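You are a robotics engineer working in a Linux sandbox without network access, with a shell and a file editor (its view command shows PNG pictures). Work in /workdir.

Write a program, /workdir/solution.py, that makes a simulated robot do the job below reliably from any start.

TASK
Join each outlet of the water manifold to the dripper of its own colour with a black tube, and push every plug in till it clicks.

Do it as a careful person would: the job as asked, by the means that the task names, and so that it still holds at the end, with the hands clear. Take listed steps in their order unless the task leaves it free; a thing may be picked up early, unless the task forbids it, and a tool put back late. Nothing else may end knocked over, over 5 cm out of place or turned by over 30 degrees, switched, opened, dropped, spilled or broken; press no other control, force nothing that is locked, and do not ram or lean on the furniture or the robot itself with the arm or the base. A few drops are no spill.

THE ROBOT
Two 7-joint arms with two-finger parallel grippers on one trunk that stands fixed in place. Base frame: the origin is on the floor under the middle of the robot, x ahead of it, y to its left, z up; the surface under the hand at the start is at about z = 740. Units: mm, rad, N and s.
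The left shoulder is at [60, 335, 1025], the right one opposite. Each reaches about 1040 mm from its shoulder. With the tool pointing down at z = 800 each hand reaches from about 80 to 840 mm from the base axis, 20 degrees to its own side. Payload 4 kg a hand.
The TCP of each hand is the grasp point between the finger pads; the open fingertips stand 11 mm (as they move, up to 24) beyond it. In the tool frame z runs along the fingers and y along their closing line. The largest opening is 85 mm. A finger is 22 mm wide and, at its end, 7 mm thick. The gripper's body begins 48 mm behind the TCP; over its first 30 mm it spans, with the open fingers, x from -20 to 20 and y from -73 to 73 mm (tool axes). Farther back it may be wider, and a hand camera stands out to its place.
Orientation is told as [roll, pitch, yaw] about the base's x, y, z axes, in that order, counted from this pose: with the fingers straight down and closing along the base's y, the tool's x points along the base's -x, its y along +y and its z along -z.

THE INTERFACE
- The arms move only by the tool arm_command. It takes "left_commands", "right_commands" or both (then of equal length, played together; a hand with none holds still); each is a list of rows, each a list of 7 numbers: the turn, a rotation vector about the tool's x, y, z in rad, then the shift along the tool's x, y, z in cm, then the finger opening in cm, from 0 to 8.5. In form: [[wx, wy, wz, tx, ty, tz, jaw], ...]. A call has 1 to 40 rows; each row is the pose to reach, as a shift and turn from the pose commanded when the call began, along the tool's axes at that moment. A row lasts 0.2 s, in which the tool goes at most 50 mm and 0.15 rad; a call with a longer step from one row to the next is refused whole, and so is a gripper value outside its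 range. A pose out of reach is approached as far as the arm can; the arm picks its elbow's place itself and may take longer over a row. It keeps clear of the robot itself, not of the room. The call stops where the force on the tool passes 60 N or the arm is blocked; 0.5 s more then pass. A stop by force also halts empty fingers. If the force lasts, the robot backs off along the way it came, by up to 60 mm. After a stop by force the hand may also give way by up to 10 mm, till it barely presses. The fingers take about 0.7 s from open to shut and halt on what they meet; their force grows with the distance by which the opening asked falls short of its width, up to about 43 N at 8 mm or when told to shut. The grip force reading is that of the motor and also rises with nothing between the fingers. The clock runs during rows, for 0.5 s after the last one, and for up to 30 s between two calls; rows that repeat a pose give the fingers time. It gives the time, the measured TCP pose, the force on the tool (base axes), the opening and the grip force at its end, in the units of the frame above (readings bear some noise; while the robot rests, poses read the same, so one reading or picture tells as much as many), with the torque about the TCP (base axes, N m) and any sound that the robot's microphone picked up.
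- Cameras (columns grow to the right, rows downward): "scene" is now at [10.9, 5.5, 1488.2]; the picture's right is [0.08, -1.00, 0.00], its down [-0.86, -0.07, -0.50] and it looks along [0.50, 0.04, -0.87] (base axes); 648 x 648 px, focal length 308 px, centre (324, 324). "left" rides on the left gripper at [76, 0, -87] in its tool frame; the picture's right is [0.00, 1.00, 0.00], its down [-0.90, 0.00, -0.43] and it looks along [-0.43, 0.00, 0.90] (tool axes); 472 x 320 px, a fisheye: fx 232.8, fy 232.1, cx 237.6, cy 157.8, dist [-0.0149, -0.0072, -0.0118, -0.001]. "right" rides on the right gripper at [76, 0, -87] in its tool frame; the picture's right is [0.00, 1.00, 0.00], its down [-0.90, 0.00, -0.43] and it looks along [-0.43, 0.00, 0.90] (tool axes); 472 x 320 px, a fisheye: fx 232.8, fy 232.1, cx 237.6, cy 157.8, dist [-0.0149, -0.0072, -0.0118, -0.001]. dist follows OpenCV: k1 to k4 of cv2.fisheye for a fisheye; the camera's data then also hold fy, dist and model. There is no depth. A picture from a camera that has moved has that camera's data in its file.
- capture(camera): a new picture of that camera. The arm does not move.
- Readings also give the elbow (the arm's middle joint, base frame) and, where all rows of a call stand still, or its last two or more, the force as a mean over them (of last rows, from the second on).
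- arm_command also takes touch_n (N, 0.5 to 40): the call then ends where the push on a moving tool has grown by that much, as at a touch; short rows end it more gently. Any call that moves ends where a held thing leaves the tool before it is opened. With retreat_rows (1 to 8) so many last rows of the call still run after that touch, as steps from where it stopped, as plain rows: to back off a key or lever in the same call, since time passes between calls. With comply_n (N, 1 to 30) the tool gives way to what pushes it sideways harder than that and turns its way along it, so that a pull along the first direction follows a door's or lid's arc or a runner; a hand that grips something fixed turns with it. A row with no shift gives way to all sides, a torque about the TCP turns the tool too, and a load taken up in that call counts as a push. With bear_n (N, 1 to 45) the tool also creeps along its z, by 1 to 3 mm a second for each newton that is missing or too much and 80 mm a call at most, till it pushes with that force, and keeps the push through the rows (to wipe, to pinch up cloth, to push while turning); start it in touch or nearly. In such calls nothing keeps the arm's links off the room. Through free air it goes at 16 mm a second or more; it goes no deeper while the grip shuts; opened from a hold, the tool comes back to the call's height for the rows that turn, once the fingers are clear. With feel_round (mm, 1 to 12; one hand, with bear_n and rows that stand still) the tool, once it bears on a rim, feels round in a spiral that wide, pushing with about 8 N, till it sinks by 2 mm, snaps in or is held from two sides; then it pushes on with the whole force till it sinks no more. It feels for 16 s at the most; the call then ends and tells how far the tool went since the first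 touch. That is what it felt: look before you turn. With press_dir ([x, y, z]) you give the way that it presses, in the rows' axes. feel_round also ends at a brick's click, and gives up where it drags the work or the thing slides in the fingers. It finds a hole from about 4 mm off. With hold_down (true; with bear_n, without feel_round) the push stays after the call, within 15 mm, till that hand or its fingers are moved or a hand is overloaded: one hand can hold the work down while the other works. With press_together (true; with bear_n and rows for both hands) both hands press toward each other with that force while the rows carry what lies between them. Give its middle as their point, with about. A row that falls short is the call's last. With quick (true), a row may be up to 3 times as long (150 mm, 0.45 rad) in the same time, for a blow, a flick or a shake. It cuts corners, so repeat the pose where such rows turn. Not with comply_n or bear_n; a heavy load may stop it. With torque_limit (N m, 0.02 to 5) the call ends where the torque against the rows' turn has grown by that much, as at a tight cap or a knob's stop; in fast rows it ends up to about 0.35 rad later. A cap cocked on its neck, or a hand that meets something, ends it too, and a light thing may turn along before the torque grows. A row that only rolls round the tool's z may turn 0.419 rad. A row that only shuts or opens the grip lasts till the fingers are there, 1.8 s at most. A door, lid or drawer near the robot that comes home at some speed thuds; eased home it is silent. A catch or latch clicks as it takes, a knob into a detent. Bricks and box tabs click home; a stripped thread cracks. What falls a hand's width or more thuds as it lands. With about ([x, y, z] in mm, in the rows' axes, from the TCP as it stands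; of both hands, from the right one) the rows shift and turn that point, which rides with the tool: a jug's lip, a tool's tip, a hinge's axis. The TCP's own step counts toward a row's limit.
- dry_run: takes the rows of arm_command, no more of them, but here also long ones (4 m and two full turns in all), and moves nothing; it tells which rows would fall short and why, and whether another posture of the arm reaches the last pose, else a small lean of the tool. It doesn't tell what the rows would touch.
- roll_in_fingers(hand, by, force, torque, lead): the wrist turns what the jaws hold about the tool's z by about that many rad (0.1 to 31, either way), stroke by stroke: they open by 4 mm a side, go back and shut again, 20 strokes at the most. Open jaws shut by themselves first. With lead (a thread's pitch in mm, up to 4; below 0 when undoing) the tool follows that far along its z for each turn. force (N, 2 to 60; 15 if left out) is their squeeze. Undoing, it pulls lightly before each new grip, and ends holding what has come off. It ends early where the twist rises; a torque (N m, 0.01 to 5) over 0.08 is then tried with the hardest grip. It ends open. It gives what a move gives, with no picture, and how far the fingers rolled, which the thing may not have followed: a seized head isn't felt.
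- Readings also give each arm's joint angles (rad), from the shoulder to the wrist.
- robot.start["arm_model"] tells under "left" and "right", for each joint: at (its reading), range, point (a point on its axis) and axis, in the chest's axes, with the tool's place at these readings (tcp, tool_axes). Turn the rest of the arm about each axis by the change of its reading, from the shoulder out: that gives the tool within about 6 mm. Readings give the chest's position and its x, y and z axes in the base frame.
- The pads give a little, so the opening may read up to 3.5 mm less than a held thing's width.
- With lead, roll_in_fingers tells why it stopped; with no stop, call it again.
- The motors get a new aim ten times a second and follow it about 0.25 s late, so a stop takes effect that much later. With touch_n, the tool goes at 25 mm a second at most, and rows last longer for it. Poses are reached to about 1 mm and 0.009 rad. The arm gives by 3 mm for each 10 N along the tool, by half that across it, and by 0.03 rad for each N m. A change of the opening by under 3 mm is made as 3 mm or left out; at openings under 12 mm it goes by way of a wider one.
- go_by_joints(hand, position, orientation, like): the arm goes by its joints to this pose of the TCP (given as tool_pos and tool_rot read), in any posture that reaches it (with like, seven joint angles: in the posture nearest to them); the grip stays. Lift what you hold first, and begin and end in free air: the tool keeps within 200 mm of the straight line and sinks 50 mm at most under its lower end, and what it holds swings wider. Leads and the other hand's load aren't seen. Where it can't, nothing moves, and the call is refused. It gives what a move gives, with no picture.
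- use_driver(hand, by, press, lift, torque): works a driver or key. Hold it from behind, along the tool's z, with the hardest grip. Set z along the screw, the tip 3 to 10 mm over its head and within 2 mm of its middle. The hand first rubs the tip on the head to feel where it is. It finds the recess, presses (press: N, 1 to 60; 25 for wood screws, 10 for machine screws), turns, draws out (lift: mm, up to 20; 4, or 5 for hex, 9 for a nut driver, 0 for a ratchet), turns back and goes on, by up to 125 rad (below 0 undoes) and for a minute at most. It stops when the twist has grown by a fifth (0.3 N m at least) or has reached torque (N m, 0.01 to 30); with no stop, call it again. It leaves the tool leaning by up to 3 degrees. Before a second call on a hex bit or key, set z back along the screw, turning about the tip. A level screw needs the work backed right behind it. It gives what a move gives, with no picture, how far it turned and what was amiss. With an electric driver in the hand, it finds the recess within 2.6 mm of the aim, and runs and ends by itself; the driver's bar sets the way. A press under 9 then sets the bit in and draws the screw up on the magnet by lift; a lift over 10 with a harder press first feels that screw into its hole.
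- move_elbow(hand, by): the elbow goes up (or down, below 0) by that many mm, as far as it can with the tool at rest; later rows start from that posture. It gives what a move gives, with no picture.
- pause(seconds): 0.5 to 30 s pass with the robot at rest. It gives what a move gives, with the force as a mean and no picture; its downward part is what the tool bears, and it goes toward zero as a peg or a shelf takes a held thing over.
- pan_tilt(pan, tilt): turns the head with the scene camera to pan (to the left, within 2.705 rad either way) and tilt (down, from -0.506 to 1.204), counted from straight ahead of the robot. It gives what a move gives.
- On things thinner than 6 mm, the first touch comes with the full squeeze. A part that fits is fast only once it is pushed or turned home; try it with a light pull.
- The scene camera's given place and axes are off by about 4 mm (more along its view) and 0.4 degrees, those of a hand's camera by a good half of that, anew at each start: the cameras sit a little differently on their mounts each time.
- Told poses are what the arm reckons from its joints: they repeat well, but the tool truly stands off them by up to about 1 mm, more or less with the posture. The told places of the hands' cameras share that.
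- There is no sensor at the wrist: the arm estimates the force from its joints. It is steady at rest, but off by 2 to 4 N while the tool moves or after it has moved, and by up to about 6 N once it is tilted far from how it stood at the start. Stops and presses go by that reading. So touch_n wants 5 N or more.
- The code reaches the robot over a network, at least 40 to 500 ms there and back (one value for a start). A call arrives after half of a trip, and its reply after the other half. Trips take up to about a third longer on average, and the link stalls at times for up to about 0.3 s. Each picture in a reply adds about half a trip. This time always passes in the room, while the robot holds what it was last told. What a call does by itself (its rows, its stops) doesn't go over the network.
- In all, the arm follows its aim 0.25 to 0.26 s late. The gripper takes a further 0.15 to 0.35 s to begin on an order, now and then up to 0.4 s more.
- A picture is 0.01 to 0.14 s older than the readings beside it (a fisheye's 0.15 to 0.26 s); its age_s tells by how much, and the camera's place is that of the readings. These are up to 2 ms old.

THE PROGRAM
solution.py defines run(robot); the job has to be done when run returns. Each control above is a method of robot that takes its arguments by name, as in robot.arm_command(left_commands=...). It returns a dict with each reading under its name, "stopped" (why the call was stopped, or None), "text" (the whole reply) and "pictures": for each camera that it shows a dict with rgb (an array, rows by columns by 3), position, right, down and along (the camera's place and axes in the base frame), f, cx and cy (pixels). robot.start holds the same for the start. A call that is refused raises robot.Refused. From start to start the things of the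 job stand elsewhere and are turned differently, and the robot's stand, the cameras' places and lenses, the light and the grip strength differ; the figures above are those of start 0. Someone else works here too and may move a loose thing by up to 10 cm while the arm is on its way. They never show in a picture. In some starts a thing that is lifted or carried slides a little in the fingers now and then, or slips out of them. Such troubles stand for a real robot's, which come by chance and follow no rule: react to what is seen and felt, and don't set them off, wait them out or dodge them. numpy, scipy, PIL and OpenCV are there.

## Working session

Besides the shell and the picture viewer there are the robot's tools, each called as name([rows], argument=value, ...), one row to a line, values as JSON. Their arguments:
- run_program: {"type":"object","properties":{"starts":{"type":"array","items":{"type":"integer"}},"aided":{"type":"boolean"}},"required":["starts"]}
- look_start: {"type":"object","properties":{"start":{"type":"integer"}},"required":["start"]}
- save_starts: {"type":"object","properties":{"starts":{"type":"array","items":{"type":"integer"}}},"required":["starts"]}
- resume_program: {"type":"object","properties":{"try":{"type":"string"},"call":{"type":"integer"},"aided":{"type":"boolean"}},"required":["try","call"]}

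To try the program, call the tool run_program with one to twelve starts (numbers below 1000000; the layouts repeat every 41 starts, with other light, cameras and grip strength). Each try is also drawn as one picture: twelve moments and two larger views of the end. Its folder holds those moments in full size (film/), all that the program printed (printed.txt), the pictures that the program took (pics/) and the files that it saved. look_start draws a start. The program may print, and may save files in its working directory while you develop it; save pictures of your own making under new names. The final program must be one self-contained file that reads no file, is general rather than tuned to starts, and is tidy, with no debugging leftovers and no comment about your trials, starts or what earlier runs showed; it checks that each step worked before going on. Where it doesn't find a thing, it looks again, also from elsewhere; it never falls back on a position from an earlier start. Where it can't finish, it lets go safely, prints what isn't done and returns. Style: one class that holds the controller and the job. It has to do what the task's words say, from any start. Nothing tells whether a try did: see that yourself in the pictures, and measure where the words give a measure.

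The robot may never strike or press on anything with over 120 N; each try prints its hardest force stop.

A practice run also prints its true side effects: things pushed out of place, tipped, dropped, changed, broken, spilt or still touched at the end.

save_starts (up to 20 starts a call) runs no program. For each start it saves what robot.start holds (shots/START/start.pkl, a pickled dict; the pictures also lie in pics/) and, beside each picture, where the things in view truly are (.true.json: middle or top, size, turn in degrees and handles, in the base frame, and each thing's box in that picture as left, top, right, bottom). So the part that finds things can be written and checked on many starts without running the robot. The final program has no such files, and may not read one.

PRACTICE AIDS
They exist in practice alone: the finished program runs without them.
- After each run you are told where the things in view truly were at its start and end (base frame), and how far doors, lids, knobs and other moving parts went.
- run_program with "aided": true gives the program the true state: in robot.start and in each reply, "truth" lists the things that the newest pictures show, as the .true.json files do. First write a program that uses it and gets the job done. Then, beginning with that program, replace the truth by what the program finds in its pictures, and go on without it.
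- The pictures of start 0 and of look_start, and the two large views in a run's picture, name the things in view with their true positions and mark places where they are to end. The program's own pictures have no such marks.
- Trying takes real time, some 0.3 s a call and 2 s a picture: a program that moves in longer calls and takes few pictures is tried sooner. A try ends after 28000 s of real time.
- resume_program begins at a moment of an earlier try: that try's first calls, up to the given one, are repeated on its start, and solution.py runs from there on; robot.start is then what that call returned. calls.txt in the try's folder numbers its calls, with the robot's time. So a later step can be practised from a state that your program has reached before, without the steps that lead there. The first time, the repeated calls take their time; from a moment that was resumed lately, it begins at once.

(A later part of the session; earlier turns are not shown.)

View /workdir/v/m2.png

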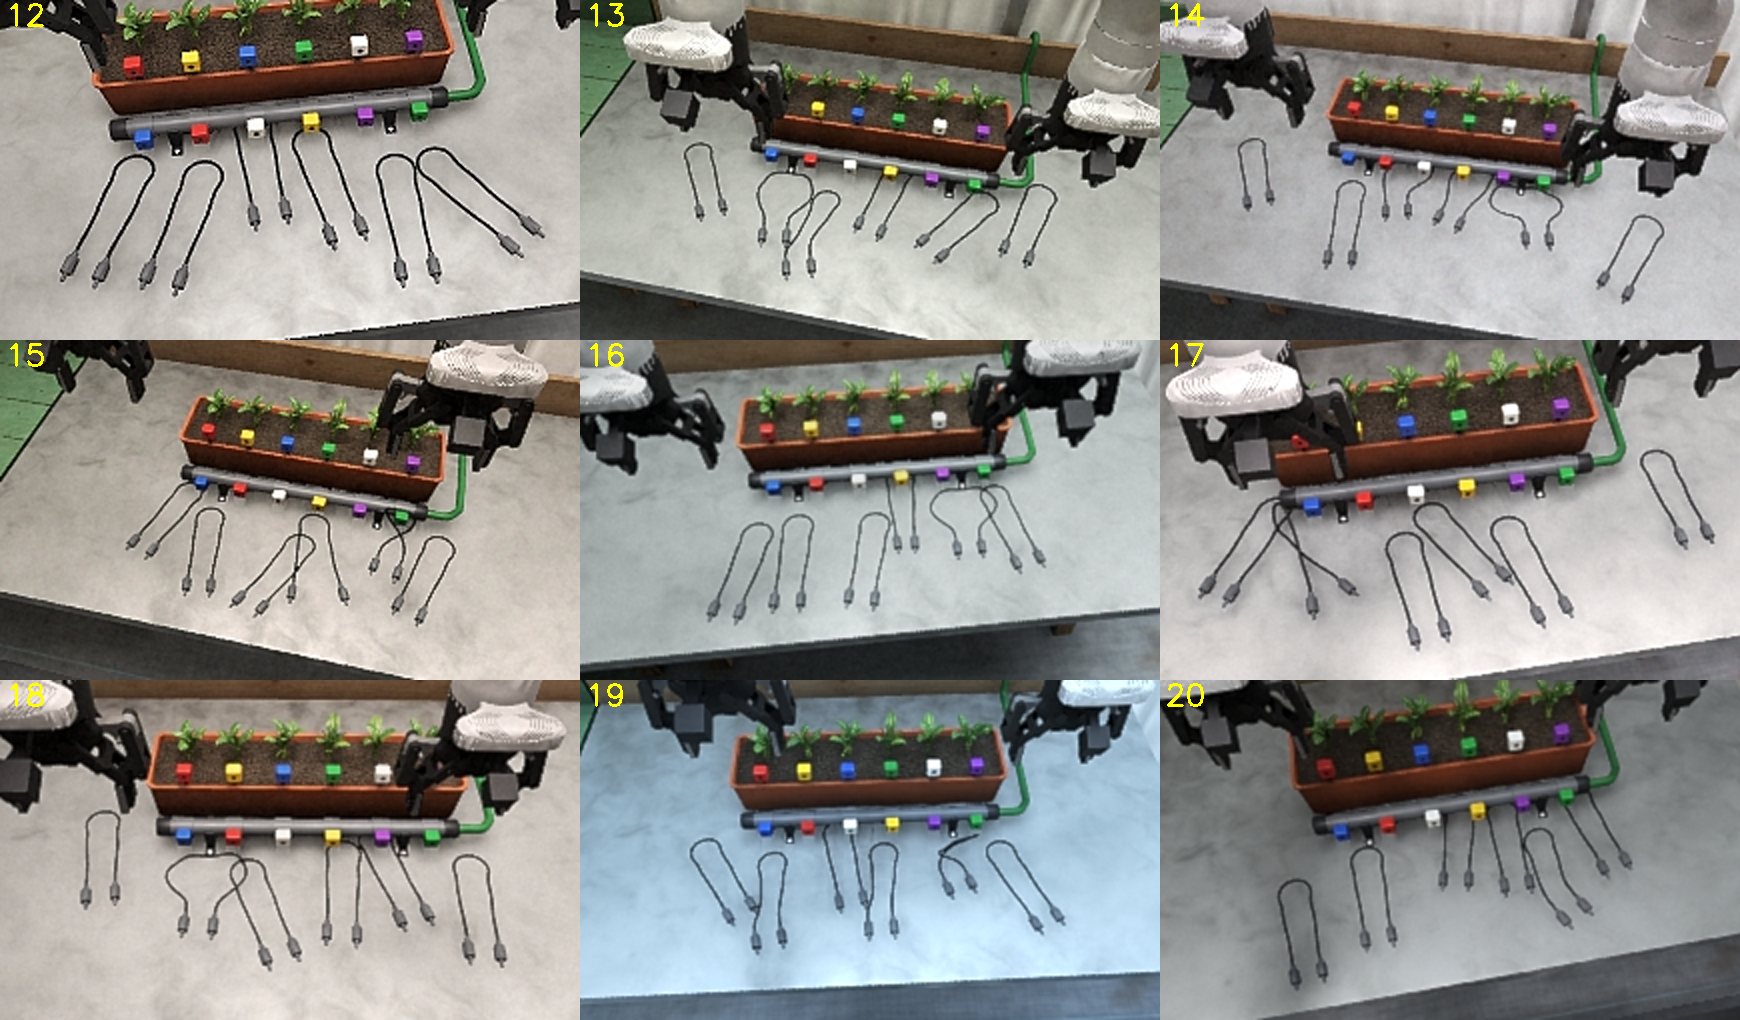

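View /workdir/v/m3.png

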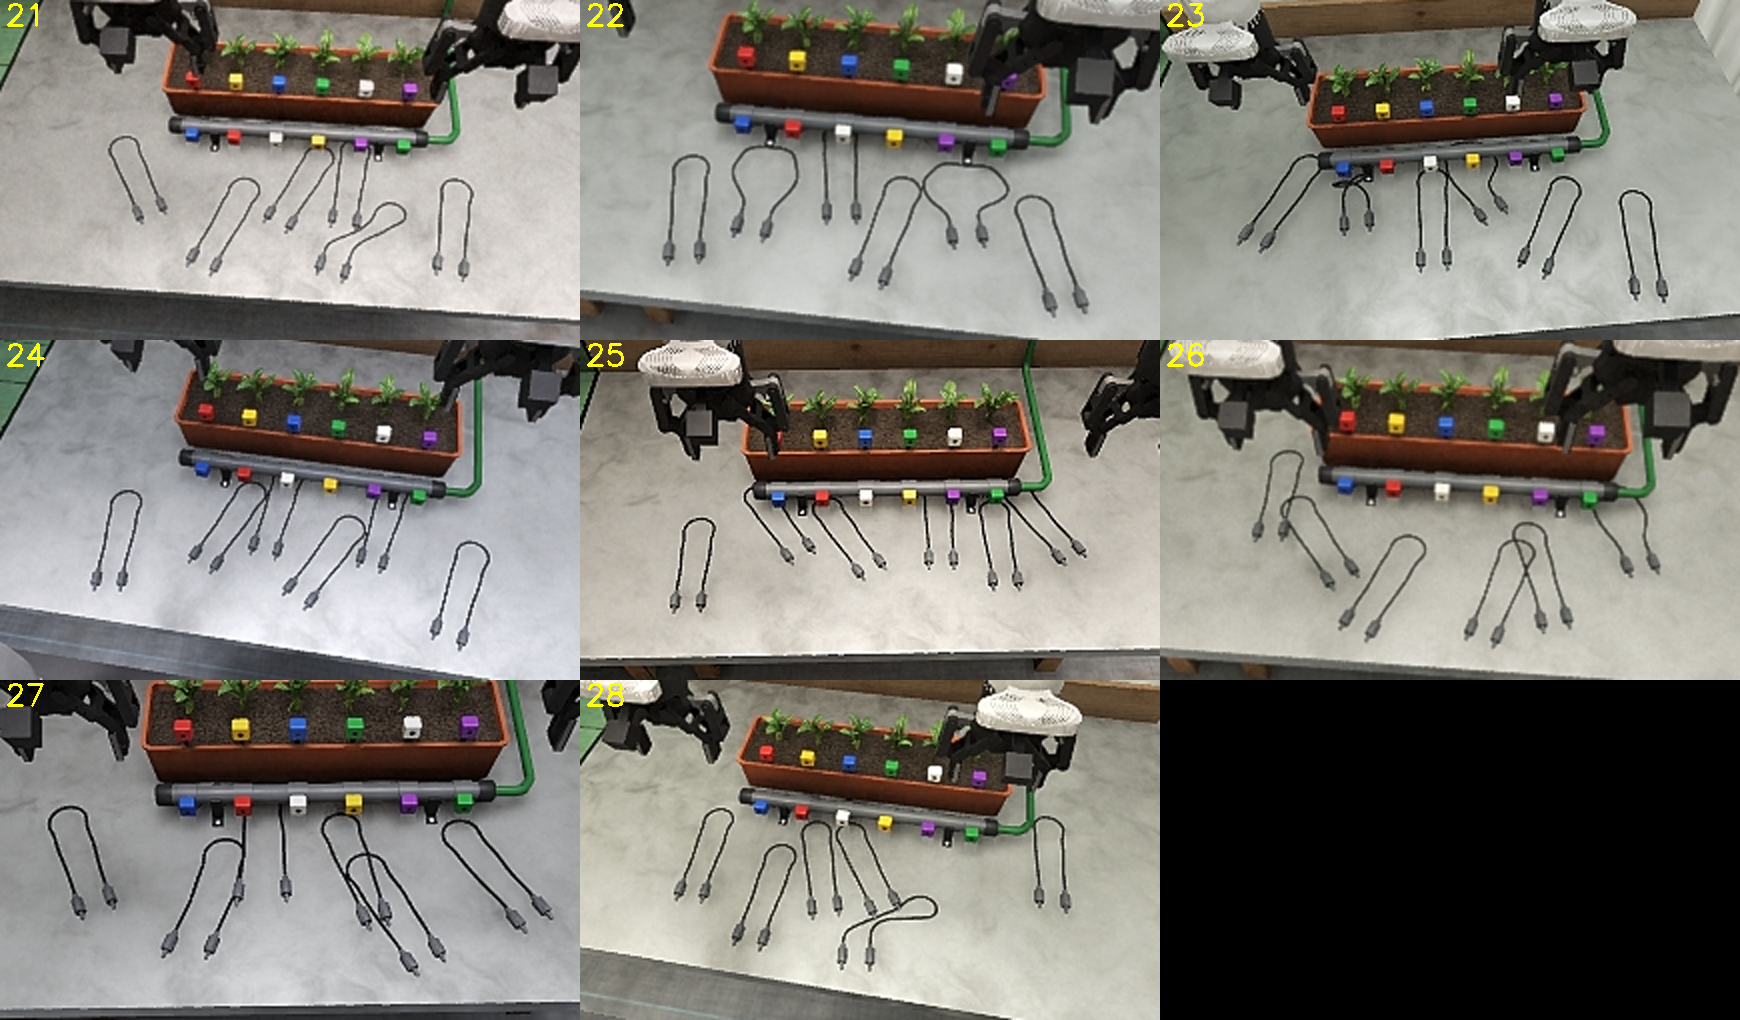

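```bash
cd /workdir; python - <<'E'
import json,glob,pickle,numpy as np
np.set_printoptions(suppress=True,precision=1,linewidth=200)
names=set()
for s in range(29):
    P={}
    for c in ['scene','left','right']:
        for t in json.load(open(f'shots/{s}/pics/000_{c}.true.json'))['things']:
            names.add((t['name'],tuple(t.keys())))
            if t['name']=='tube plug': P[tuple(t['centre'])]=(t.get('yaw',0),t.get('tilt',0))
    A=np.array(list(P.keys()));Y=np.array(list(P.values()))
    st=pickle.load(open(f'shots/{s}/start.pkl','rb'));p=st['pictures']
    print(s,len(A),A.min(0),A.max(0),Y.min(0),Y.max(0),p['scene']['position'],p['scene']['f'],p['left']['f'],st['chest position'],st['head pan, tilt'])
print(names)
E
```

```text
0 10 [ 347. -207.  747.] [489. 284. 747.] [-114.   90.] [-64.  90.] [  10.9    5.5 1488.2] 308.5 232.8 [0.0, 0.0, 1024.8] [0.082, 1.049]
1 10 [ 433. -150.  747.] [553. 287. 747.] [-122.   90.] [-57.  90.] [  17.9    4.6 1495.9] 291.0 232.8 [-0.1, 0.1, 1024.8] [0.061, 0.939]
2 10 [419. -93. 747.] [526. 386. 747.] [-108.   90.] [-63.  90.] [  15.3   13.3 1494. ] 259.8 232.8 [-0.2, 0.0, 1024.8] [0.185, 0.965]
3 10 [ 435. -126.  747.] [574. 351. 747.] [-109.   90.] [-69.  90.] [  10.4    9.1 1488. ] 335.1 232.8 [0.0, 0.0, 1024.9] [0.136, 1.051]
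4 10 [ 327. -174.  747.] [476. 289. 747.] [-93.  89.] [-59.  90.] [  20.5   -7.9 1499.8] 255.7 232.8 [-0.1, -0.1, 1024.8] [-0.103, 0.888]
5 10 [ 345. -255.  747.] [460. 234. 748.] [-103.   89.] [-53.  90.] [   9.   -15.6 1487.8] 322.0 232.8 [-0.0, 0.1, 1024.8] [-0.236, 1.054]
6 10 [ 291. -288.  747.] [394. 248. 747.] [-115.   90.] [-80.  90.] [   1.9  -10.6 1480.7] 256.0 232.8 [0.1, -0.2, 1024.9] [-0.18, 1.168]
7 10 [424. -95. 747.] [532. 369. 748.] [-125.   88.] [-80.  90.] [   7.    19.2 1486.9] 249.3 232.8 [-0.0, -0.1, 1024.8] [0.295, 1.068]
8 10 [ 339. -267.  747.] [450. 160. 749.] [-101.   90.] [69. 98.] [  14.5  -20.6 1495.2] 306.8 232.8 [-0.0, 0.1, 1024.9] [-0.284, 0.949]
9 10 [ 395. -354.  747.] [528. 210. 747.] [-125.   90.] [-83.  90.] [  14.1  -16.3 1493.5] 252.6 232.8 [-0.1, -0.1, 1024.7] [-0.229, 0.974]
10 10 [ 388. -118.  747.] [516. 367. 747.] [-101.   90.] [-67.  90.] [  15.3    2.6 1492.8] 303.7 232.8 [0.1, -0.1, 1024.6] [0.035, 0.983]
11 10 [ 376. -136.  747.] [517. 300. 747.] [-112.   90.] [-80.  90.] [  22.9    8.5 1503.4] 269.9 232.8 [0.0, -0.2, 1024.5] [0.108, 0.841]
12 10 [ 341. -172.  747.] [446. 276. 747.] [-110.   90.] [-79.  90.] [  16.2   -9.6 1494.5] 323.6 232.8 [-0.0, 0.0, 1024.9] [-0.133, 0.96]
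13 10 [447. -97. 747.] [561. 334. 747.] [-126.   90.] [-60.  90.] [  23.4   16.4 1506.1] 258.3 232.8 [-0.0, 0.2, 1024.8] [0.204, 0.808]
14 10 [ 458. -110.  747.] [579. 452. 747.] [-105.   90.] [-61.  90.] [  25.7   13.5 1509.1] 252.3 232.8 [-0.1, 0.0, 1024.9] [0.164, 0.771]
15 10 [ 393. -101.  747.] [520. 377. 748.] [-117.   88.] [-67.  90.] [  14.6   16.2 1493.9] 249.1 232.8 [-0.1, -0.0, 1024.7] [0.225, 0.967]
16 10 [ 435. -168.  747.] [539. 271. 747.] [-103.   90.] [-87.  90.] [  19.    -8.2 1497.8] 265.2 232.8 [0.0, -0.0, 1024.7] [-0.108, 0.915]
17 10 [ 394. -200.  747.] [520. 290. 749.] [-119.   84.] [129.  90.] [  10.3  -11.5 1488.4] 310.2 232.8 [0.2, -0.2, 1024.8] [-0.171, 1.045]
18 10 [ 472. -225.  747.] [577. 272. 747.] [-95.  90.] [-71.  90.] [  25.4    0.5 1506.5] 317.4 232.8 [-0.0, -0.1, 1024.8] [0.007, 0.803]
19 10 [ 355. -175.  747.] [452. 239. 748.] [-88.  90.] [-59.  90.] [  13.4   -3.9 1490.6] 247.9 232.8 [-0.0, 0.1, 1024.6] [-0.056, 1.014]
20 10 [ 332. -233.  747.] [461. 234. 747.] [-102.   90.] [-65.  90.] [  -0.8  -11.2 1478.9] 255.5 232.8 [0.2, -0.1, 1024.7] [-0.201, 1.201]
21 10 [ 325. -114.  747.] [431. 258. 748.] [-115.   90.] [-60.  90.] [  12.3    4.5 1489.5] 248.1 232.8 [0.0, 0.1, 1024.7] [0.066, 1.028]
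22 10 [ 442. -129.  747.] [544. 298. 747.] [-103.   90.] [-79.  90.] [  12.1    7.9 1489.7] 316.9 232.8 [-0.1, -0.1, 1024.9] [0.117, 1.028]
23 10 [ 321. -148.  747.] [439. 343. 747.] [-120.   90.] [-63.  90.] [  21.    -6.3 1500.1] 244.7 232.8 [0.0, 0.0, 1024.8] [-0.082, 0.885]
24 10 [292. -98. 747.] [399. 363. 747.] [-117.   90.] [-82.  90.] [   8.6   10.4 1486.6] 249.0 232.8 [-0.1, 0.1, 1024.8] [0.161, 1.073]
25 10 [ 474. -266.  747.] [585. 295. 747.] [-93.  90.] [-59.  90.] [   9.6   -1.7 1486.7] 267.1 232.8 [0.0, 0.3, 1024.7] [-0.026, 1.072]
26 10 [ 425. -158.  747.] [591. 313. 748.] [-111.   86.] [-54.  90.] [  13.7    5.1 1491.1] 307.7 232.8 [-0.1, -0.1, 1024.8] [0.073, 1.007]
27 10 [ 381. -190.  747.] [495. 274. 751.] [-110.   88.] [-64.  90.] [   7.4   -0.7 1484.6] 324.8 232.8 [0.0, 0.1, 1024.8] [-0.012, 1.105]
28 10 [326.  23. 747.] [433. 378. 748.] [-92.  90.] [-60.  91.] [  22.6   12.8 1503.8] 255.0 232.8 [0.0, 0.2, 1024.7] [0.161, 0.838]
{('tube plug', ('name', 'centre', 'size', 'yaw', 'tilt', 'foot_top_z', 'box')), ('tube plug', ('name', 'centre', 'size', 'yaw', 'tilt', 'foot_top_z')), ('drip tube', ('name', 'centre', 'corners', 'top_z', 'box'))}
```

```bash
cd /workdir; cat > lib.py <<'E'
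import numpy as np, cv2, json, pickle
from scipy.spatial.transform import Rotation as Rot
np.set_printoptions(suppress=True,precision=2,linewidth=200)
def load(path):
    d=json.load(open(path+'.json'))
    d={k:(np.array(v) if isinstance(v,list) else v) for k,v in d.items()}
    d['rgb']=cv2.imread(path+'.png')[:,:,::-1].copy()
    return d
def axes(p): return np.array([p['right'],p['down'],p['along']])
def proj(p,X):
    q=(np.asarray(X,float)-p['position'])@axes(p).T
    if 'dist' in p:
        r=np.hypot(q[...,0],q[...,1])+1e-9;t=np.arctan2(r,q[...,2]);k=p['dist']
        td=t*(1+k[0]*t**2+k[1]*t**4+k[2]*t**6+k[3]*t**8)
        return np.stack([p['cx']+p['f']*td*q[...,0]/r,p['cy']+p['fy']*td*q[...,1]/r],-1)
    return np.stack([p['cx']+p['f']*q[...,0]/q[...,2],p['cy']+p['f']*q[...,1]/q[...,2]],-1)
def ray(p,uv):
    uv=np.asarray(uv,float)
    x=(uv[...,0]-p['cx'])/p['f'];y=(uv[...,1]-p['cy'])/p.get('fy',p['f'])
    if 'dist' in p:
        td=np.hypot(x,y)+1e-12;t=td.copy();k=p['dist']
        for _ in range(10): t=td/(1+k[0]*t**2+k[1]*t**4+k[2]*t**6+k[3]*t**8)
        d=np.stack([np.sin(t)*x/td,np.sin(t)*y/td,np.cos(t)],-1)
    else:
        d=np.stack([x,y,np.ones_like(x)],-1);d/=np.linalg.norm(d,axis=-1,keepdims=True)
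    return d@axes(p)
def tri(obs):
    A=np.zeros((3,3));b=np.zeros(3)
    for p,uv in obs:
        d=ray(p,uv);M=np.eye(3)-np.outer(d,d);A+=M;b+=M@p['position']
    return np.linalg.solve(A,b)
def onz(p,uv,z):
    d=ray(p,uv);return p['position']+d*((z-p['position'][2])/d[...,2])[...,None]
def mont(ims,cols):
    h=max(i.shape[0] for i in ims);w=max(i.shape[1] for i in ims)
    rows=(len(ims)+cols-1)//cols
    o=np.zeros((rows*h,cols*w,3),np.uint8)
    for k,i in enumerate(ims):
        if i.ndim==2: i=np.dstack([i]*3)
        o[k//cols*h:k//cols*h+i.shape[0],k%cols*w:k%cols*w+i.shape[1]]=i
    return o
E
python - <<'E'
from lib import *
s=load('shots/0/pics/000_scene');l=load('shots/0/pics/000_left');r=load('shots/0/pics/000_right')
print('out blue',tri([(s,(278,275)),(l,(238,174))]))
print('out red',tri([(s,(304,276)),(l,(198,173))]))
print('drip red',tri([(s,(279,241)),(l,(238,226))]))
print('drip yellow',tri([(s,(305,242)),(l,(196,226))]))
print('out green',tri([(s,(409,284)),(r,(253,147))]))
print('out purple',tri([(s,(382,283)),(r,(301,147))]))
print('drip purple',tri([(s,(414,250)),(r,(255,211))]))
print('drip white',tri([(s,(386,248)),(r,(306,208))]))
E
```

```text
out blue [555.95 184.02 794.63]
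out red [556.41 109.99 794.43]
drip red [635.67 185.5  847.24]
drip yellow [630.59 110.24 854.86]
out green [ 565.52 -195.15  779.9 ]
out purple [ 566.18 -117.76  776.19]
drip purple [ 638.5  -195.78  843.81]
drip white [ 637.06 -117.76  844.35]
```

```bash
cd /workdir; cat > base.py <<'E'
import numpy as np, cv2, pickle
from scipy.spatial.transform import Rotation as Rot
np.set_printoptions(suppress=True,precision=2,linewidth=200)
DOWN=np.diag([-1.,1.,-1.])
def rpy(r,p,y): return Rot.from_euler('xyz',[r,p,y]).as_matrix()@DOWN
class B:
    def __init__(s,robot):
        s.r=robot;s.st=robot.start;s.jaw={'left':8.5,'right':8.5}
        for h in s.jaw: s.jaw[h]=min(8.5,s.st[h+'_opening']/10)
    def pose(s,h): return np.array(s.st[h+'_tool_pos']),rpy(*s.st[h+'_tool_rot'])
    def rows(s,h,way,step=45,turn=0.14):
        p0,R0=s.pose(h);p,R=p0,R0;rows=[]
        for q,Q,j in way:
            q=np.array(q,float)
            w=Rot.from_matrix(R.T@Q).as_rotvec()
            n=max(1,int(np.ceil(max(np.linalg.norm(q-p)/step,np.linalg.norm(w)/turn))))
            for k in range(1,n+1):
                pk=p+(q-p)*k/n;Rk=R@Rot.from_rotvec(w*k/n).as_matrix()
                rows.append([*Rot.from_matrix(R0.T@Rk).as_rotvec(),*(R0.T@(pk-p0)/10),j])
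            p,R=q,Q
        return [[float(x) for x in r] for r in rows]
    def go(s,h,p,R=None,jaw=None,step=45,turn=0.14,**kw):
        if R is None: R=s.pose(h)[1]
        if jaw is not None: s.jaw[h]=jaw
        rows=s.rows(h,[(p,R,s.jaw[h])],step,turn)
        s.st=s.r.arm_command(**{h+'_commands':rows},**kw);s.show(h)
        return s.st
    def show(s,h):
        t=s.st
        print(h,'t',t['time'],t[h+'_tool_pos'],t[h+'_tool_rot'],'F',t[h+'_wrist_force'],'M',t[h+'_moment'],'op',t[h+'_opening'],t[h+'_finger_force'],'J',t[h+'_joint angles'],t['stopped'],list(t['pictures']))
E
cat base.py > solution.py; cat >> solution.py <<'E'
def run(robot):
    b=B(robot)
    print([x for x in dir(robot) if not x.startswith('_')])
    b.go('left',[520,110,900],rpy(0,0,0));print(b.st['text']);print(b.st.keys())
    r=robot.capture(camera='left');print(r['text'],r.keys(),r['pictures'].keys())
    b.go('left',[510,110,800],rpy(0,0,0));robot.capture(camera='left')
    b.go('left',[520,110,830],rpy(0,-0.6,0));robot.capture(camera='left')
    b.go('left',[590,110,870],rpy(0,0,0));robot.capture(camera='left')
    b.go('left',[357,204,870],rpy(0,0,0));robot.capture(camera='left')
    b.go('left',[357,204,870],rpy(0,0,1.6));robot.capture(camera='left')
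    b.go('left',[357,204,800],rpy(0,0,np.pi-0.244),jaw=4);robot.capture(camera='left')
    b.go('left',[357,204,757],rpy(0,0,np.pi-0.244),jaw=4);robot.capture(camera='left')
    b.go('left',[357,204,757],rpy(0,0,np.pi-0.244),jaw=0);robot.capture(camera='left')
    b.go('left',[357,204,850],rpy(0,0,np.pi-0.244),jaw=0);robot.capture(camera='left')
    robot.capture(camera='scene')
E
```

```text
(no output)
```

run_program(starts=[0])

```text
start 0: the program ran to its end; ended at 22 s after 21 calls; force stops 1, the hardest at 82 N; side effects: drip tube a is still touched; picture: runs/004_start0/film.png
truly, at the start (base frame, mm): drip tube middle [572.0, 233.0, 743.0]; tube plug middle [489.0, 284.0, 747.0], turned -114.0 degrees; tube plug middle [472.0, 246.0, 747.0], turned -114.0 degrees; drip tube middle [452.0, 159.0, 743.0]; tube plug middle [357.0, 204.0, 747.0], turned -104.0 degrees; tube plug middle [347.0, 163.0, 747.0], turned -104.0 degrees; drip tube middle [557.0, 89.0, 774.0]; tube plug middle [464.0, 65.0, 747.0], turned -68.0 degrees; tube plug middle [479.0, 27.0, 747.0], turned -68.0 degrees; drip tube middle [501.0, -2.0, 743.0]; tube plug middle [399.0, -28.0, 747.0], turned -64.0 degrees; tube plug middle [417.0, -65.0, 747.0], turned -64.0 degrees; drip tube middle [540.0, -223.0, 743.0]; tube plug middle [450.0, -168.0, 747.0], turned -110.0 degrees; tube plug middle [436.0, -207.0, 747.0], turned -110.0 degrees; drip tube middle [455.0, -240.0, 750.0]
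truly, at the end (base frame, mm): drip tube middle [572.0, 233.0, 743.0]; tube plug middle [489.0, 284.0, 747.0], turned -114.0 degrees; tube plug middle [472.0, 246.0, 747.0], turned -114.0 degrees; drip tube middle [450.0, 170.0, 773.0]; tube plug middle [355.0, 204.0, 825.0], turned -105.0 degrees; tube plug middle [345.0, 158.0, 748.0], turned -98.0 degrees; drip tube middle [557.0, 89.0, 774.0]; tube plug middle [464.0, 65.0, 747.0], turned -68.0 degrees; tube plug middle [479.0, 27.0, 747.0], turned -68.0 degrees; drip tube middle [501.0, -2.0, 743.0]; tube plug middle [399.0, -28.0, 747.0], turned -64.0 degrees; tube plug middle [417.0, -65.0, 747.0], turned -64.0 degrees; drip tube middle [540.0, -223.0, 743.0]; tube plug middle [450.0, -168.0, 747.0], turned -110.0 degrees; tube plug middle [436.0, -207.0, 747.0], turned -110.0 degrees; drip tube middle [455.0, -240.0, 750.0]
ngles: [-0.363, 0.532, -0.99, 1.463, 0.447, 1.384, 2.498]
right_elbow: [252.1, -411.9, 1389.9]
left joints allow a turn about the tool's z of: [1.222, -6.283]
chest position: [0.0, 0.0, 1024.8]
chest axes: [[1.0, -0.0001, 0.0], [0.0001, 1.0, 0.0], [0.0, 0.0, 1.0]]
head pan, tilt: [0.082, 1.049]
dict_keys(['stopped', 'text', 'time', 'left_tool_pos', 'left_tool_rot', 'left_wrist_force', 'left_moment', 'left_opening', 'left_finger_force', 'left_joint angles', 'left_elbow', 'right_tool_pos', 'right_tool_rot', 'right_wrist_force', 'right_moment', 'right_opening', 'right_finger_force', 'right_joint angles', 'right_elbow', "left joints allow a turn about the tool's z of", 'chest position', 'chest axes', 'head pan, tilt', 'pictures'])
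taken dict_keys(['stopped', 'text', 'taken', 'pictures']) dict_keys(['left'])
left t 3.2 [510.2, 109.9, 800.1] [0.002, -0.007, -0.005] F [0.4, 0.2, -0.1] M [-0.01, 0.23, 0.23] op 85.3 0.0 J [0.262, 0.766, -0.311, 1.634, 0.311, 0.787, 2.433] None []
left t 5.3 [519.8, 110.8, 831.0] [-0.005, -0.595, 0.002] F [0.4, -0.6, -3.6] M [0.07, -0.19, 0.1] op 85.3 0.1 J [1.134, 0.67, 0.686, 2.157, 0.7, -0.084, 1.763] None []
left t 7.7 [590.9, 109.2, 869.9] [-0.002, -0.002, 0.002] F [0.2, 0.5, -1.3] M [-0.08, 0.06, 0.08] op 85.3 0.0 J [0.216, 0.81, -0.342, 1.262, 0.272, 1.112, 2.559] None []
left t 10.5 [357.8, 203.7, 870.6] [-0.002, -0.002, 0.002] F [2.1, 0.3, -0.2] M [-0.08, 0.36, 0.07] op 85.3 0.0 J [0.066, 0.342, -0.415, 2.152, 0.215, 0.684, 2.513] None []
left t 13.7 [356.7, 204.5, 870.0] [0.006, -0.002, 1.604] F [0.3, -0.4, -0.7] M [0.04, 0.02, 0.08] op 85.3 0.0 J [0.36, 0.312, -0.044, 2.159, 0.021, 0.677, 1.119] None []
left t 17.4 [356.1, 204.0, 799.2] [0.0, -0.002, 2.888] F [0.1, 0.2, 0.0] M [-0.02, 0.09, 0.1] op 40.0 0.1 J [0.604, 0.49, 0.272, 2.253, -0.309, 0.433, 0.173] None []
left t 18.7 [357.4, 204.7, 762.5] [-0.002, 0.002, 2.896] F [-0.5, 0.7, -0.1] M [-0.13, 0.03, 0.11] op 40.0 0.0 J [0.541, 0.593, 0.194, 2.272, -0.365, 0.302, 0.216] stopped in row 1 (left hand): the force on the tool passed its limit at 82 N (the readings are from after the stop); the commanded pose is now the measured one []
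left t 20.3 [357.5, 203.8, 764.5] [0.0, 0.002, 2.897] F [-2.1, 2.1, 18.2] M [-0.13, 0.13, 0.01] op 14.8 43.0 J [0.545, 0.59, 0.197, 2.271, -0.365, 0.307, 0.213] None []
left t 21.5 [355.8, 203.9, 842.2] [-0.002, 0.002, 2.896] F [0.5, 0.7, -3.0] M [-0.06, 0.2, -0.01] op 14.8 42.7 J [0.674, 0.379, 0.349, 2.213, -0.229, 0.581, 0.089] None []
```

```bash
cd /workdir; ls runs/004_start0 runs/004_start0/pics runs/004_start0/film; cat runs/004_start0/calls.txt | cut -c1-200 | head -8; head -3 runs/004_start0/printed.txt | cut -c1-600; python - <<'E'
from lib import *
import glob
f=sorted(glob.glob('runs/004_start0/pics/*left.png'))
print(f)
ims=[cv2.resize(cv2.imread(x),None,fx=2,fy=2,interpolation=cv2.INTER_CUBIC) for x in f]
cv2.imwrite('v/a.png',mont(ims[-10:-6],2));cv2.imwrite('v/b.png',mont([ims[-5],ims[-4],ims[-2],ims[-1]],2))
E
```

```text
runs/004_start0:
calls.txt
film
film.png
pics
printed.txt
solution.py

runs/004_start0/film:
00_0s.png
01_0s.png
02_5s.png
03_5s.png
04_10s.png
05_10s.png
06_17s.png
07_17s.png
08_22s.png
09_22s.png
10_22s.png
11_22s.png

runs/004_start0/pics:
000_left.json
000_left.png
000_right.json
000_right.png
000_scene.json
000_scene.png
002_left.json
002_left.png
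004_left.json
004_left.png
007_left.json
007_left.png
009_left.json
009_left.png
012_left.json
012_left.png
014_left.json
014_left.png
017_left.json
017_left.png
019_left.json
019_left.png
021_left.json
021_left.png
023_left.json
023_left.png
024_scene.json
024_scene.png
1 1.8 s arm_command
2 1.9 s capture
3 3.2 s arm_command
4 3.4 s capture
5 5.3 s arm_command
6 5.4 s capture
7 7.7 s arm_command
8 7.8 s capture
['Refused', 'start']
left t 1.8 [519.9, 109.7, 899.7] [0.002, 0.002, 0.004] F [0.5, 0.2, -0.8] M [-0.13, 0.16, 0.11] op 85.3 0.1 J [0.22, 0.644, -0.375, 1.491, 0.257, 1.058, 2.485] None []
time: 1.8
['runs/004_start0/pics/000_left.png', 'runs/004_start0/pics/002_left.png', 'runs/004_start0/pics/004_left.png', 'runs/004_start0/pics/007_left.png', 'runs/004_start0/pics/009_left.png', 'runs/004_start0/pics/012_left.png', 'runs/004_start0/pics/014_left.png', 'runs/004_start0/pics/017_left.png', 'runs/004_start0/pics/019_left.png', 'runs/004_start0/pics/021_left.png', 'runs/004_start0/pics/023_left.png']
```

View /workdir/v/a.png

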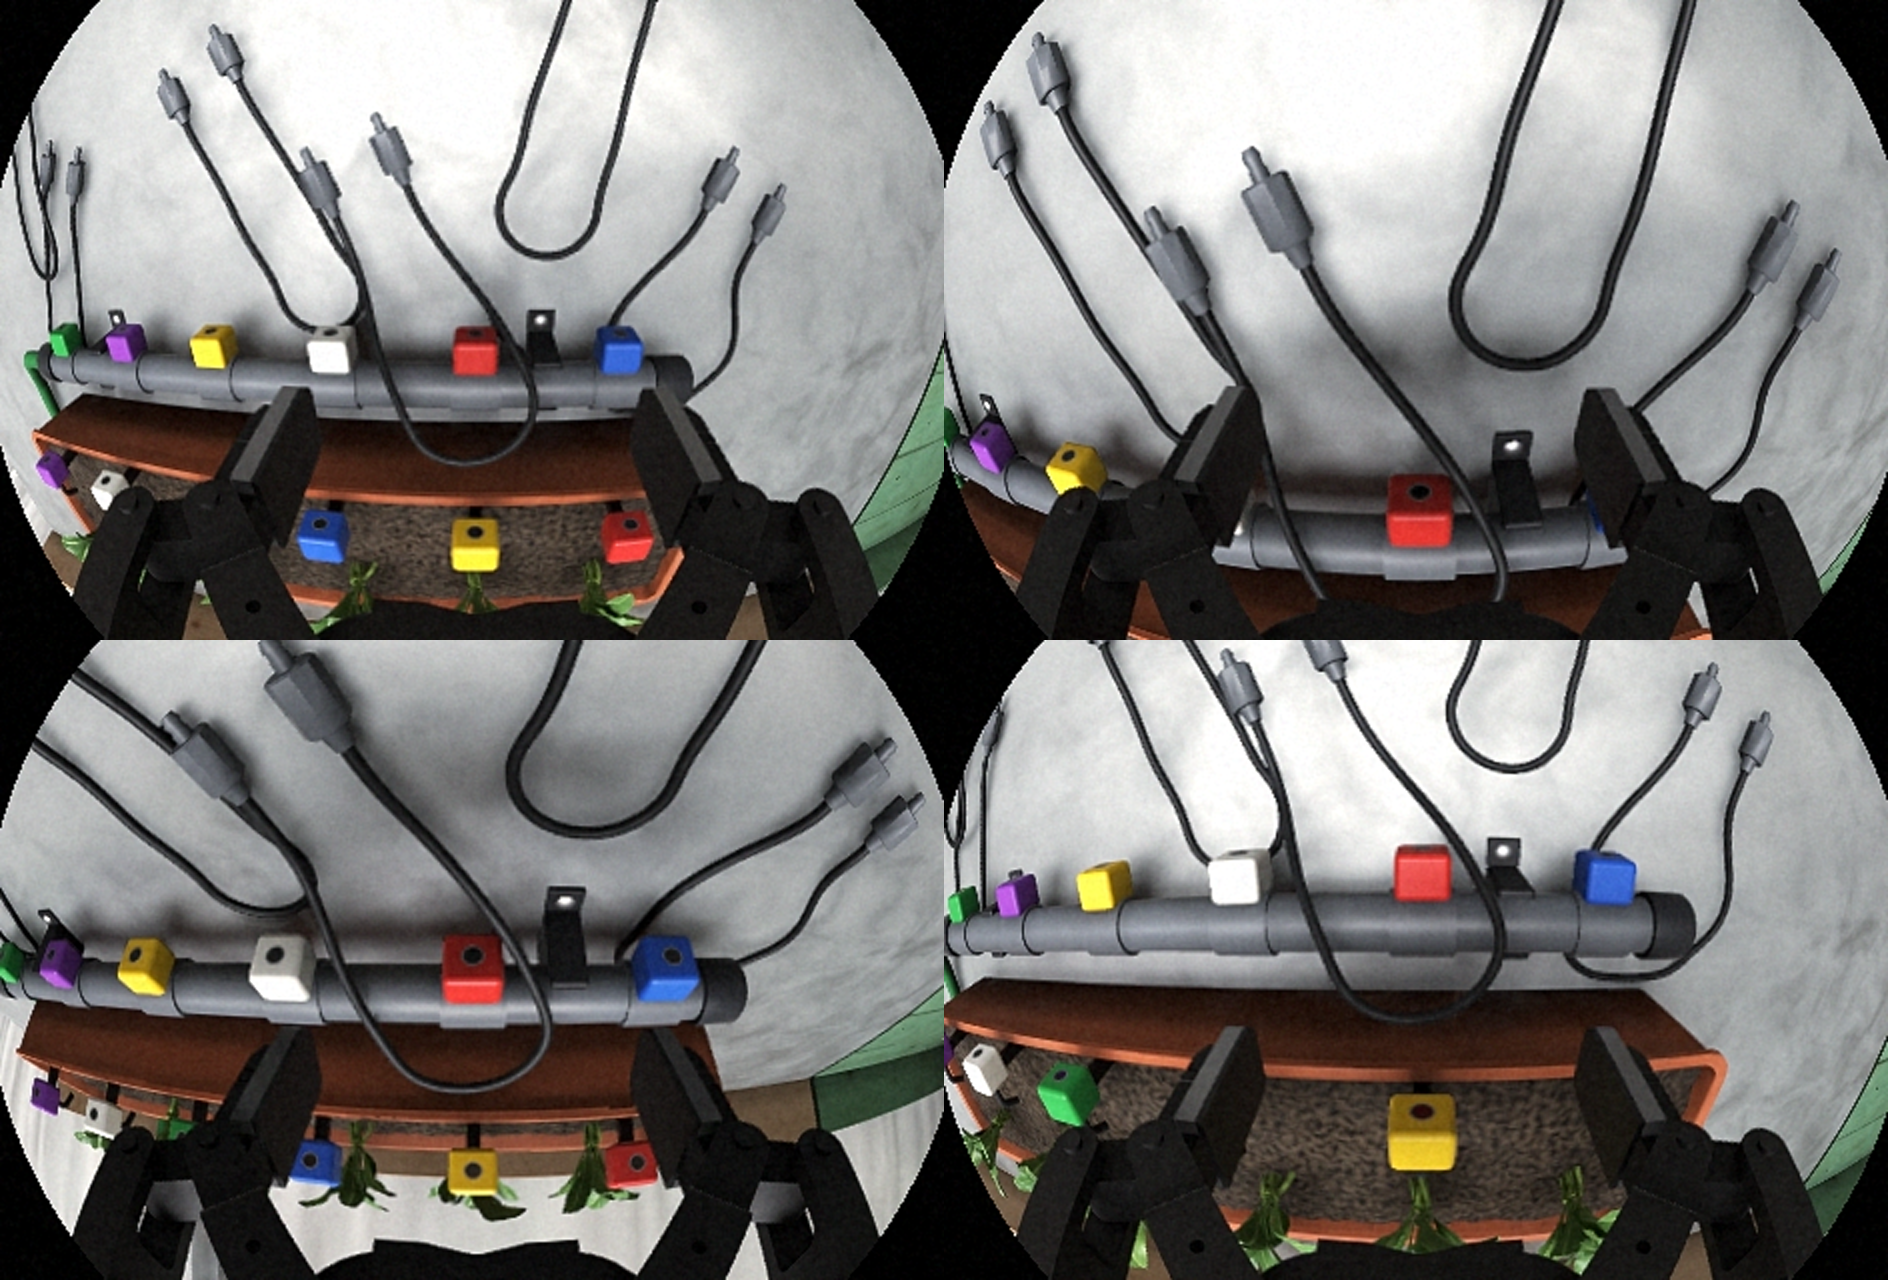

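View /workdir/v/b.png

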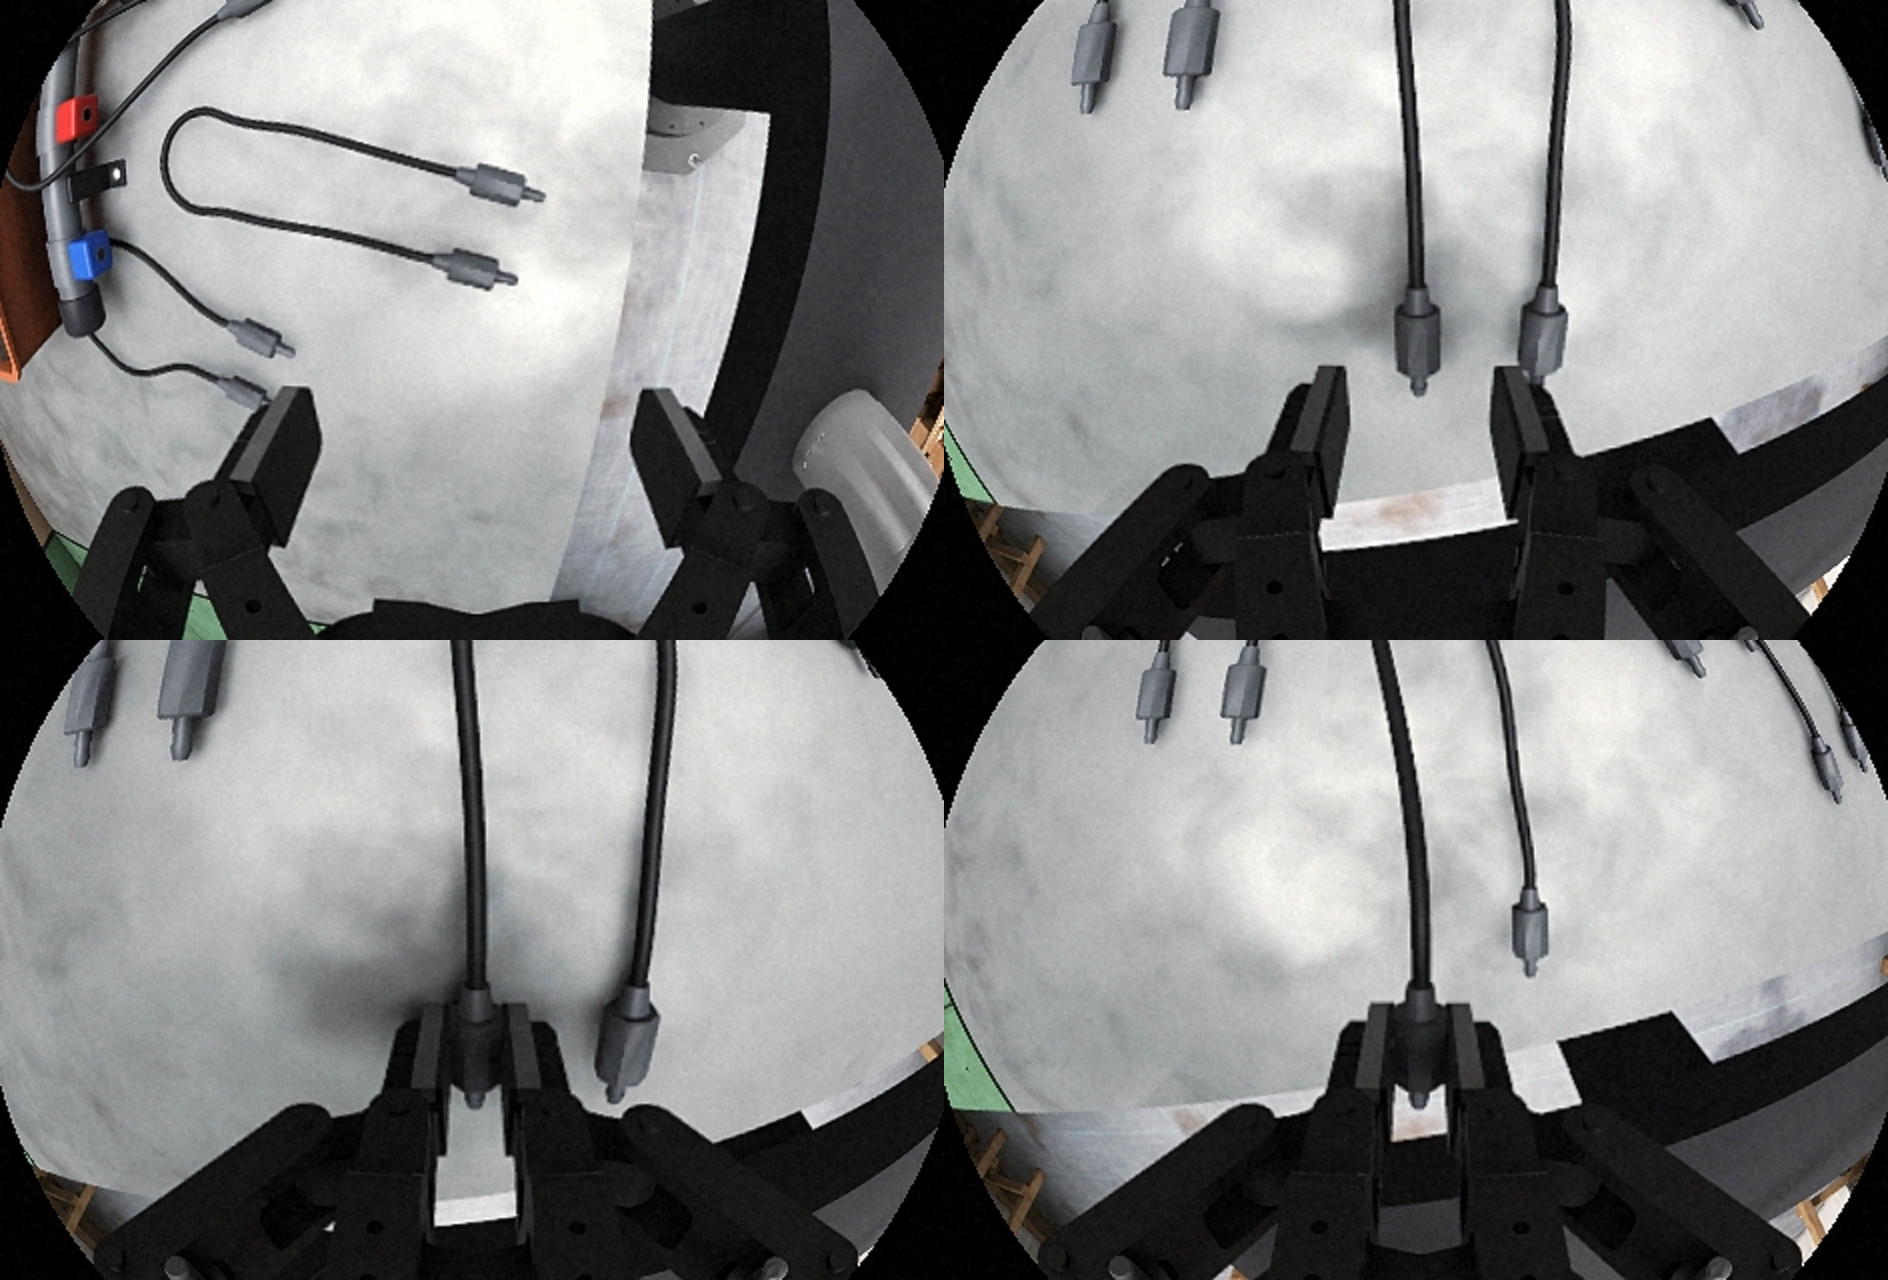

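```bash
cd /workdir; cat runs/004_start0/printed.txt | sed -n 3,14p | cut -c1-200; python - <<'E'
from lib import *
P=[load('runs/004_start0/pics/%03d_left'%k) for k in (2,4,7,9)]
def refine(p,uv,r=6):
    g=p['rgb'].astype(float).max(2)
    u,v=uv
    for _ in range(5):
        x0,y0=int(round(u)),int(round(v));w=g[y0-r:y0+r+1,x0-r:x0+r+1]
        lo=np.percentile(g[y0-1:y0+2,x0-1:x0+2],50);m=np.clip((lo+35-w)/25,0,1)
        yy,xx=np.mgrid[-r:r+1,-r:r+1];m*=(xx**2+yy**2<=r*r)
        u=x0+(m*xx).sum()/m.sum();v=y0+(m*yy).sum()/m.sum()
    return np.array([u,v])
def h(k,x,y): return (P[k],np.array([(x-944*(k%2))/2-.25,(y-640*(k//2))/2-.25]))
for n,o in dict(ored=[h(0,475,334),h(1,1420,492),h(2,472,956),h(3,1422,851)],owhite=[h(0,335,333),h(2,273,956),h(3,1244,851)],oblue=[h(0,616,335),h(2,673,956)],oyel=[h(0,215,333),h(1,1067,458),h(2,134,953)],opur=[h(1,987,436),h(2,55,950)],
  dyel=[h(0,475,529),h(2,473,1170),h(3,1422,1111)],dblue=[h(0,320,523),h(2,309,1161),h(3,1069,1079)],dred=[h(0,632,524),h(2,638,1162)]).items():
    X=tri(o);print(n,X,[ (proj(p,X)-uv).round(1) for p,uv in o])
# cube corners red outlet
for n,o in dict(topfrontL=[h(1,1388,514),h(2,443,978),h(3,1395,860)],topfrontR=[h(1,1453,514),h(2,504,978),h(3,1450,860)],topbackL=[h(1,1391,546),h(2,446,1003),h(3,1396,901)],botfrontL=[h(1,1392,475),h(2,445,935)]).items():
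    X=tri(o);print(n,X,[ (proj(p,X)-uv).round(1) for p,uv in o])
c=[cv2.resize(P[1]['rgb'][225:295,205:275,::-1],None,fx=8,fy=8,interpolation=cv2.INTER_CUBIC),cv2.resize(P[2]['rgb'][130:200,200:270,::-1],None,fx=8,fy=8,interpolation=cv2.INTER_CUBIC)]
q=load('runs/004_start0/pics/023_left');c.append(cv2.resize(np.clip(q['rgb'][165:245,198:278,::-1]*2.2,0,255).astype(np.uint8),None,fx=7,fy=7,interpolation=cv2.INTER_CUBIC))
cv2.imwrite('v/a.png',mont(c,3))
E
```

```text
time: 1.8
left_tool_pos: [519.9, 109.7, 899.7]
left_tool_rot: [0.002, 0.002, 0.004]
left_wrist_force: [0.5, 0.2, -0.8]
left_moment: [-0.13, 0.16, 0.11]
left_opening: 85.3
left_finger_force: 0.1
left_joint angles: [0.22, 0.644, -0.375, 1.491, 0.257, 1.058, 2.485]
left_elbow: [306.0, 281.0, 1363.0]
right_tool_pos: [497.3, -221.3, 1025.7]
right_tool_rot: [0.0, -0.004, 0.0]
right_wrist_force: [1.0, -1.0, 0.4]
ored [555.51 109.14 775.29] [array([-0.2,  0.2]), array([-0.7, -0.5]), array([1.5, 0.3]), array([-0.4, -0.1])]
owhite [553.18  34.49 776.9 ] [array([-1.2, -1. ]), array([3.6, 0.4]), array([-1.7,  0.1])]
oblue [556.21 185.59 774.46] [array([ 0.8, -0.2]), array([-1.2,  0. ])]
oyel [554.21 -43.15 776.54] [array([-2.1, -1.1]), array([ 1.3, -1. ]), array([1.8, 1.8])]
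opur [ 574.76 -152.6   760.22] [array([0.5, 0.2]), array([-0.5,  0.1])]
dyel [624.08 109.15 846.31] [array([-0.4,  0.4]), array([ 0.9, -0.1]), array([-0.7, -0.5])]
dblue [592.47  33.93 867.75] [array([-12.8,  -5.3]), array([-11.6,  20.5]), array([43.3, -6.8])]
dred [625.99 186.84 846.47] [array([-0.7,  0.2]), array([ 0.7, -0.1])]
topfrontL [557.35  98.55 783.79] [array([-0.3, -0.9]), array([1.2, 0.7]), array([-0.8,  0.2])]
topfrontR [557.32 120.15 783.84] [array([-0.8, -1. ]), array([0.7, 0.8]), array([0. , 0.2])]
topbackL [573.06  98.85 786.45] [array([-0.4, -0.7]), array([1.2, 0.6]), array([-0.8,  0.1])]
botfrontL [558.99  98.38 763.72] [array([-1.1, -0.1]), array([1.1, 0.1])]
```

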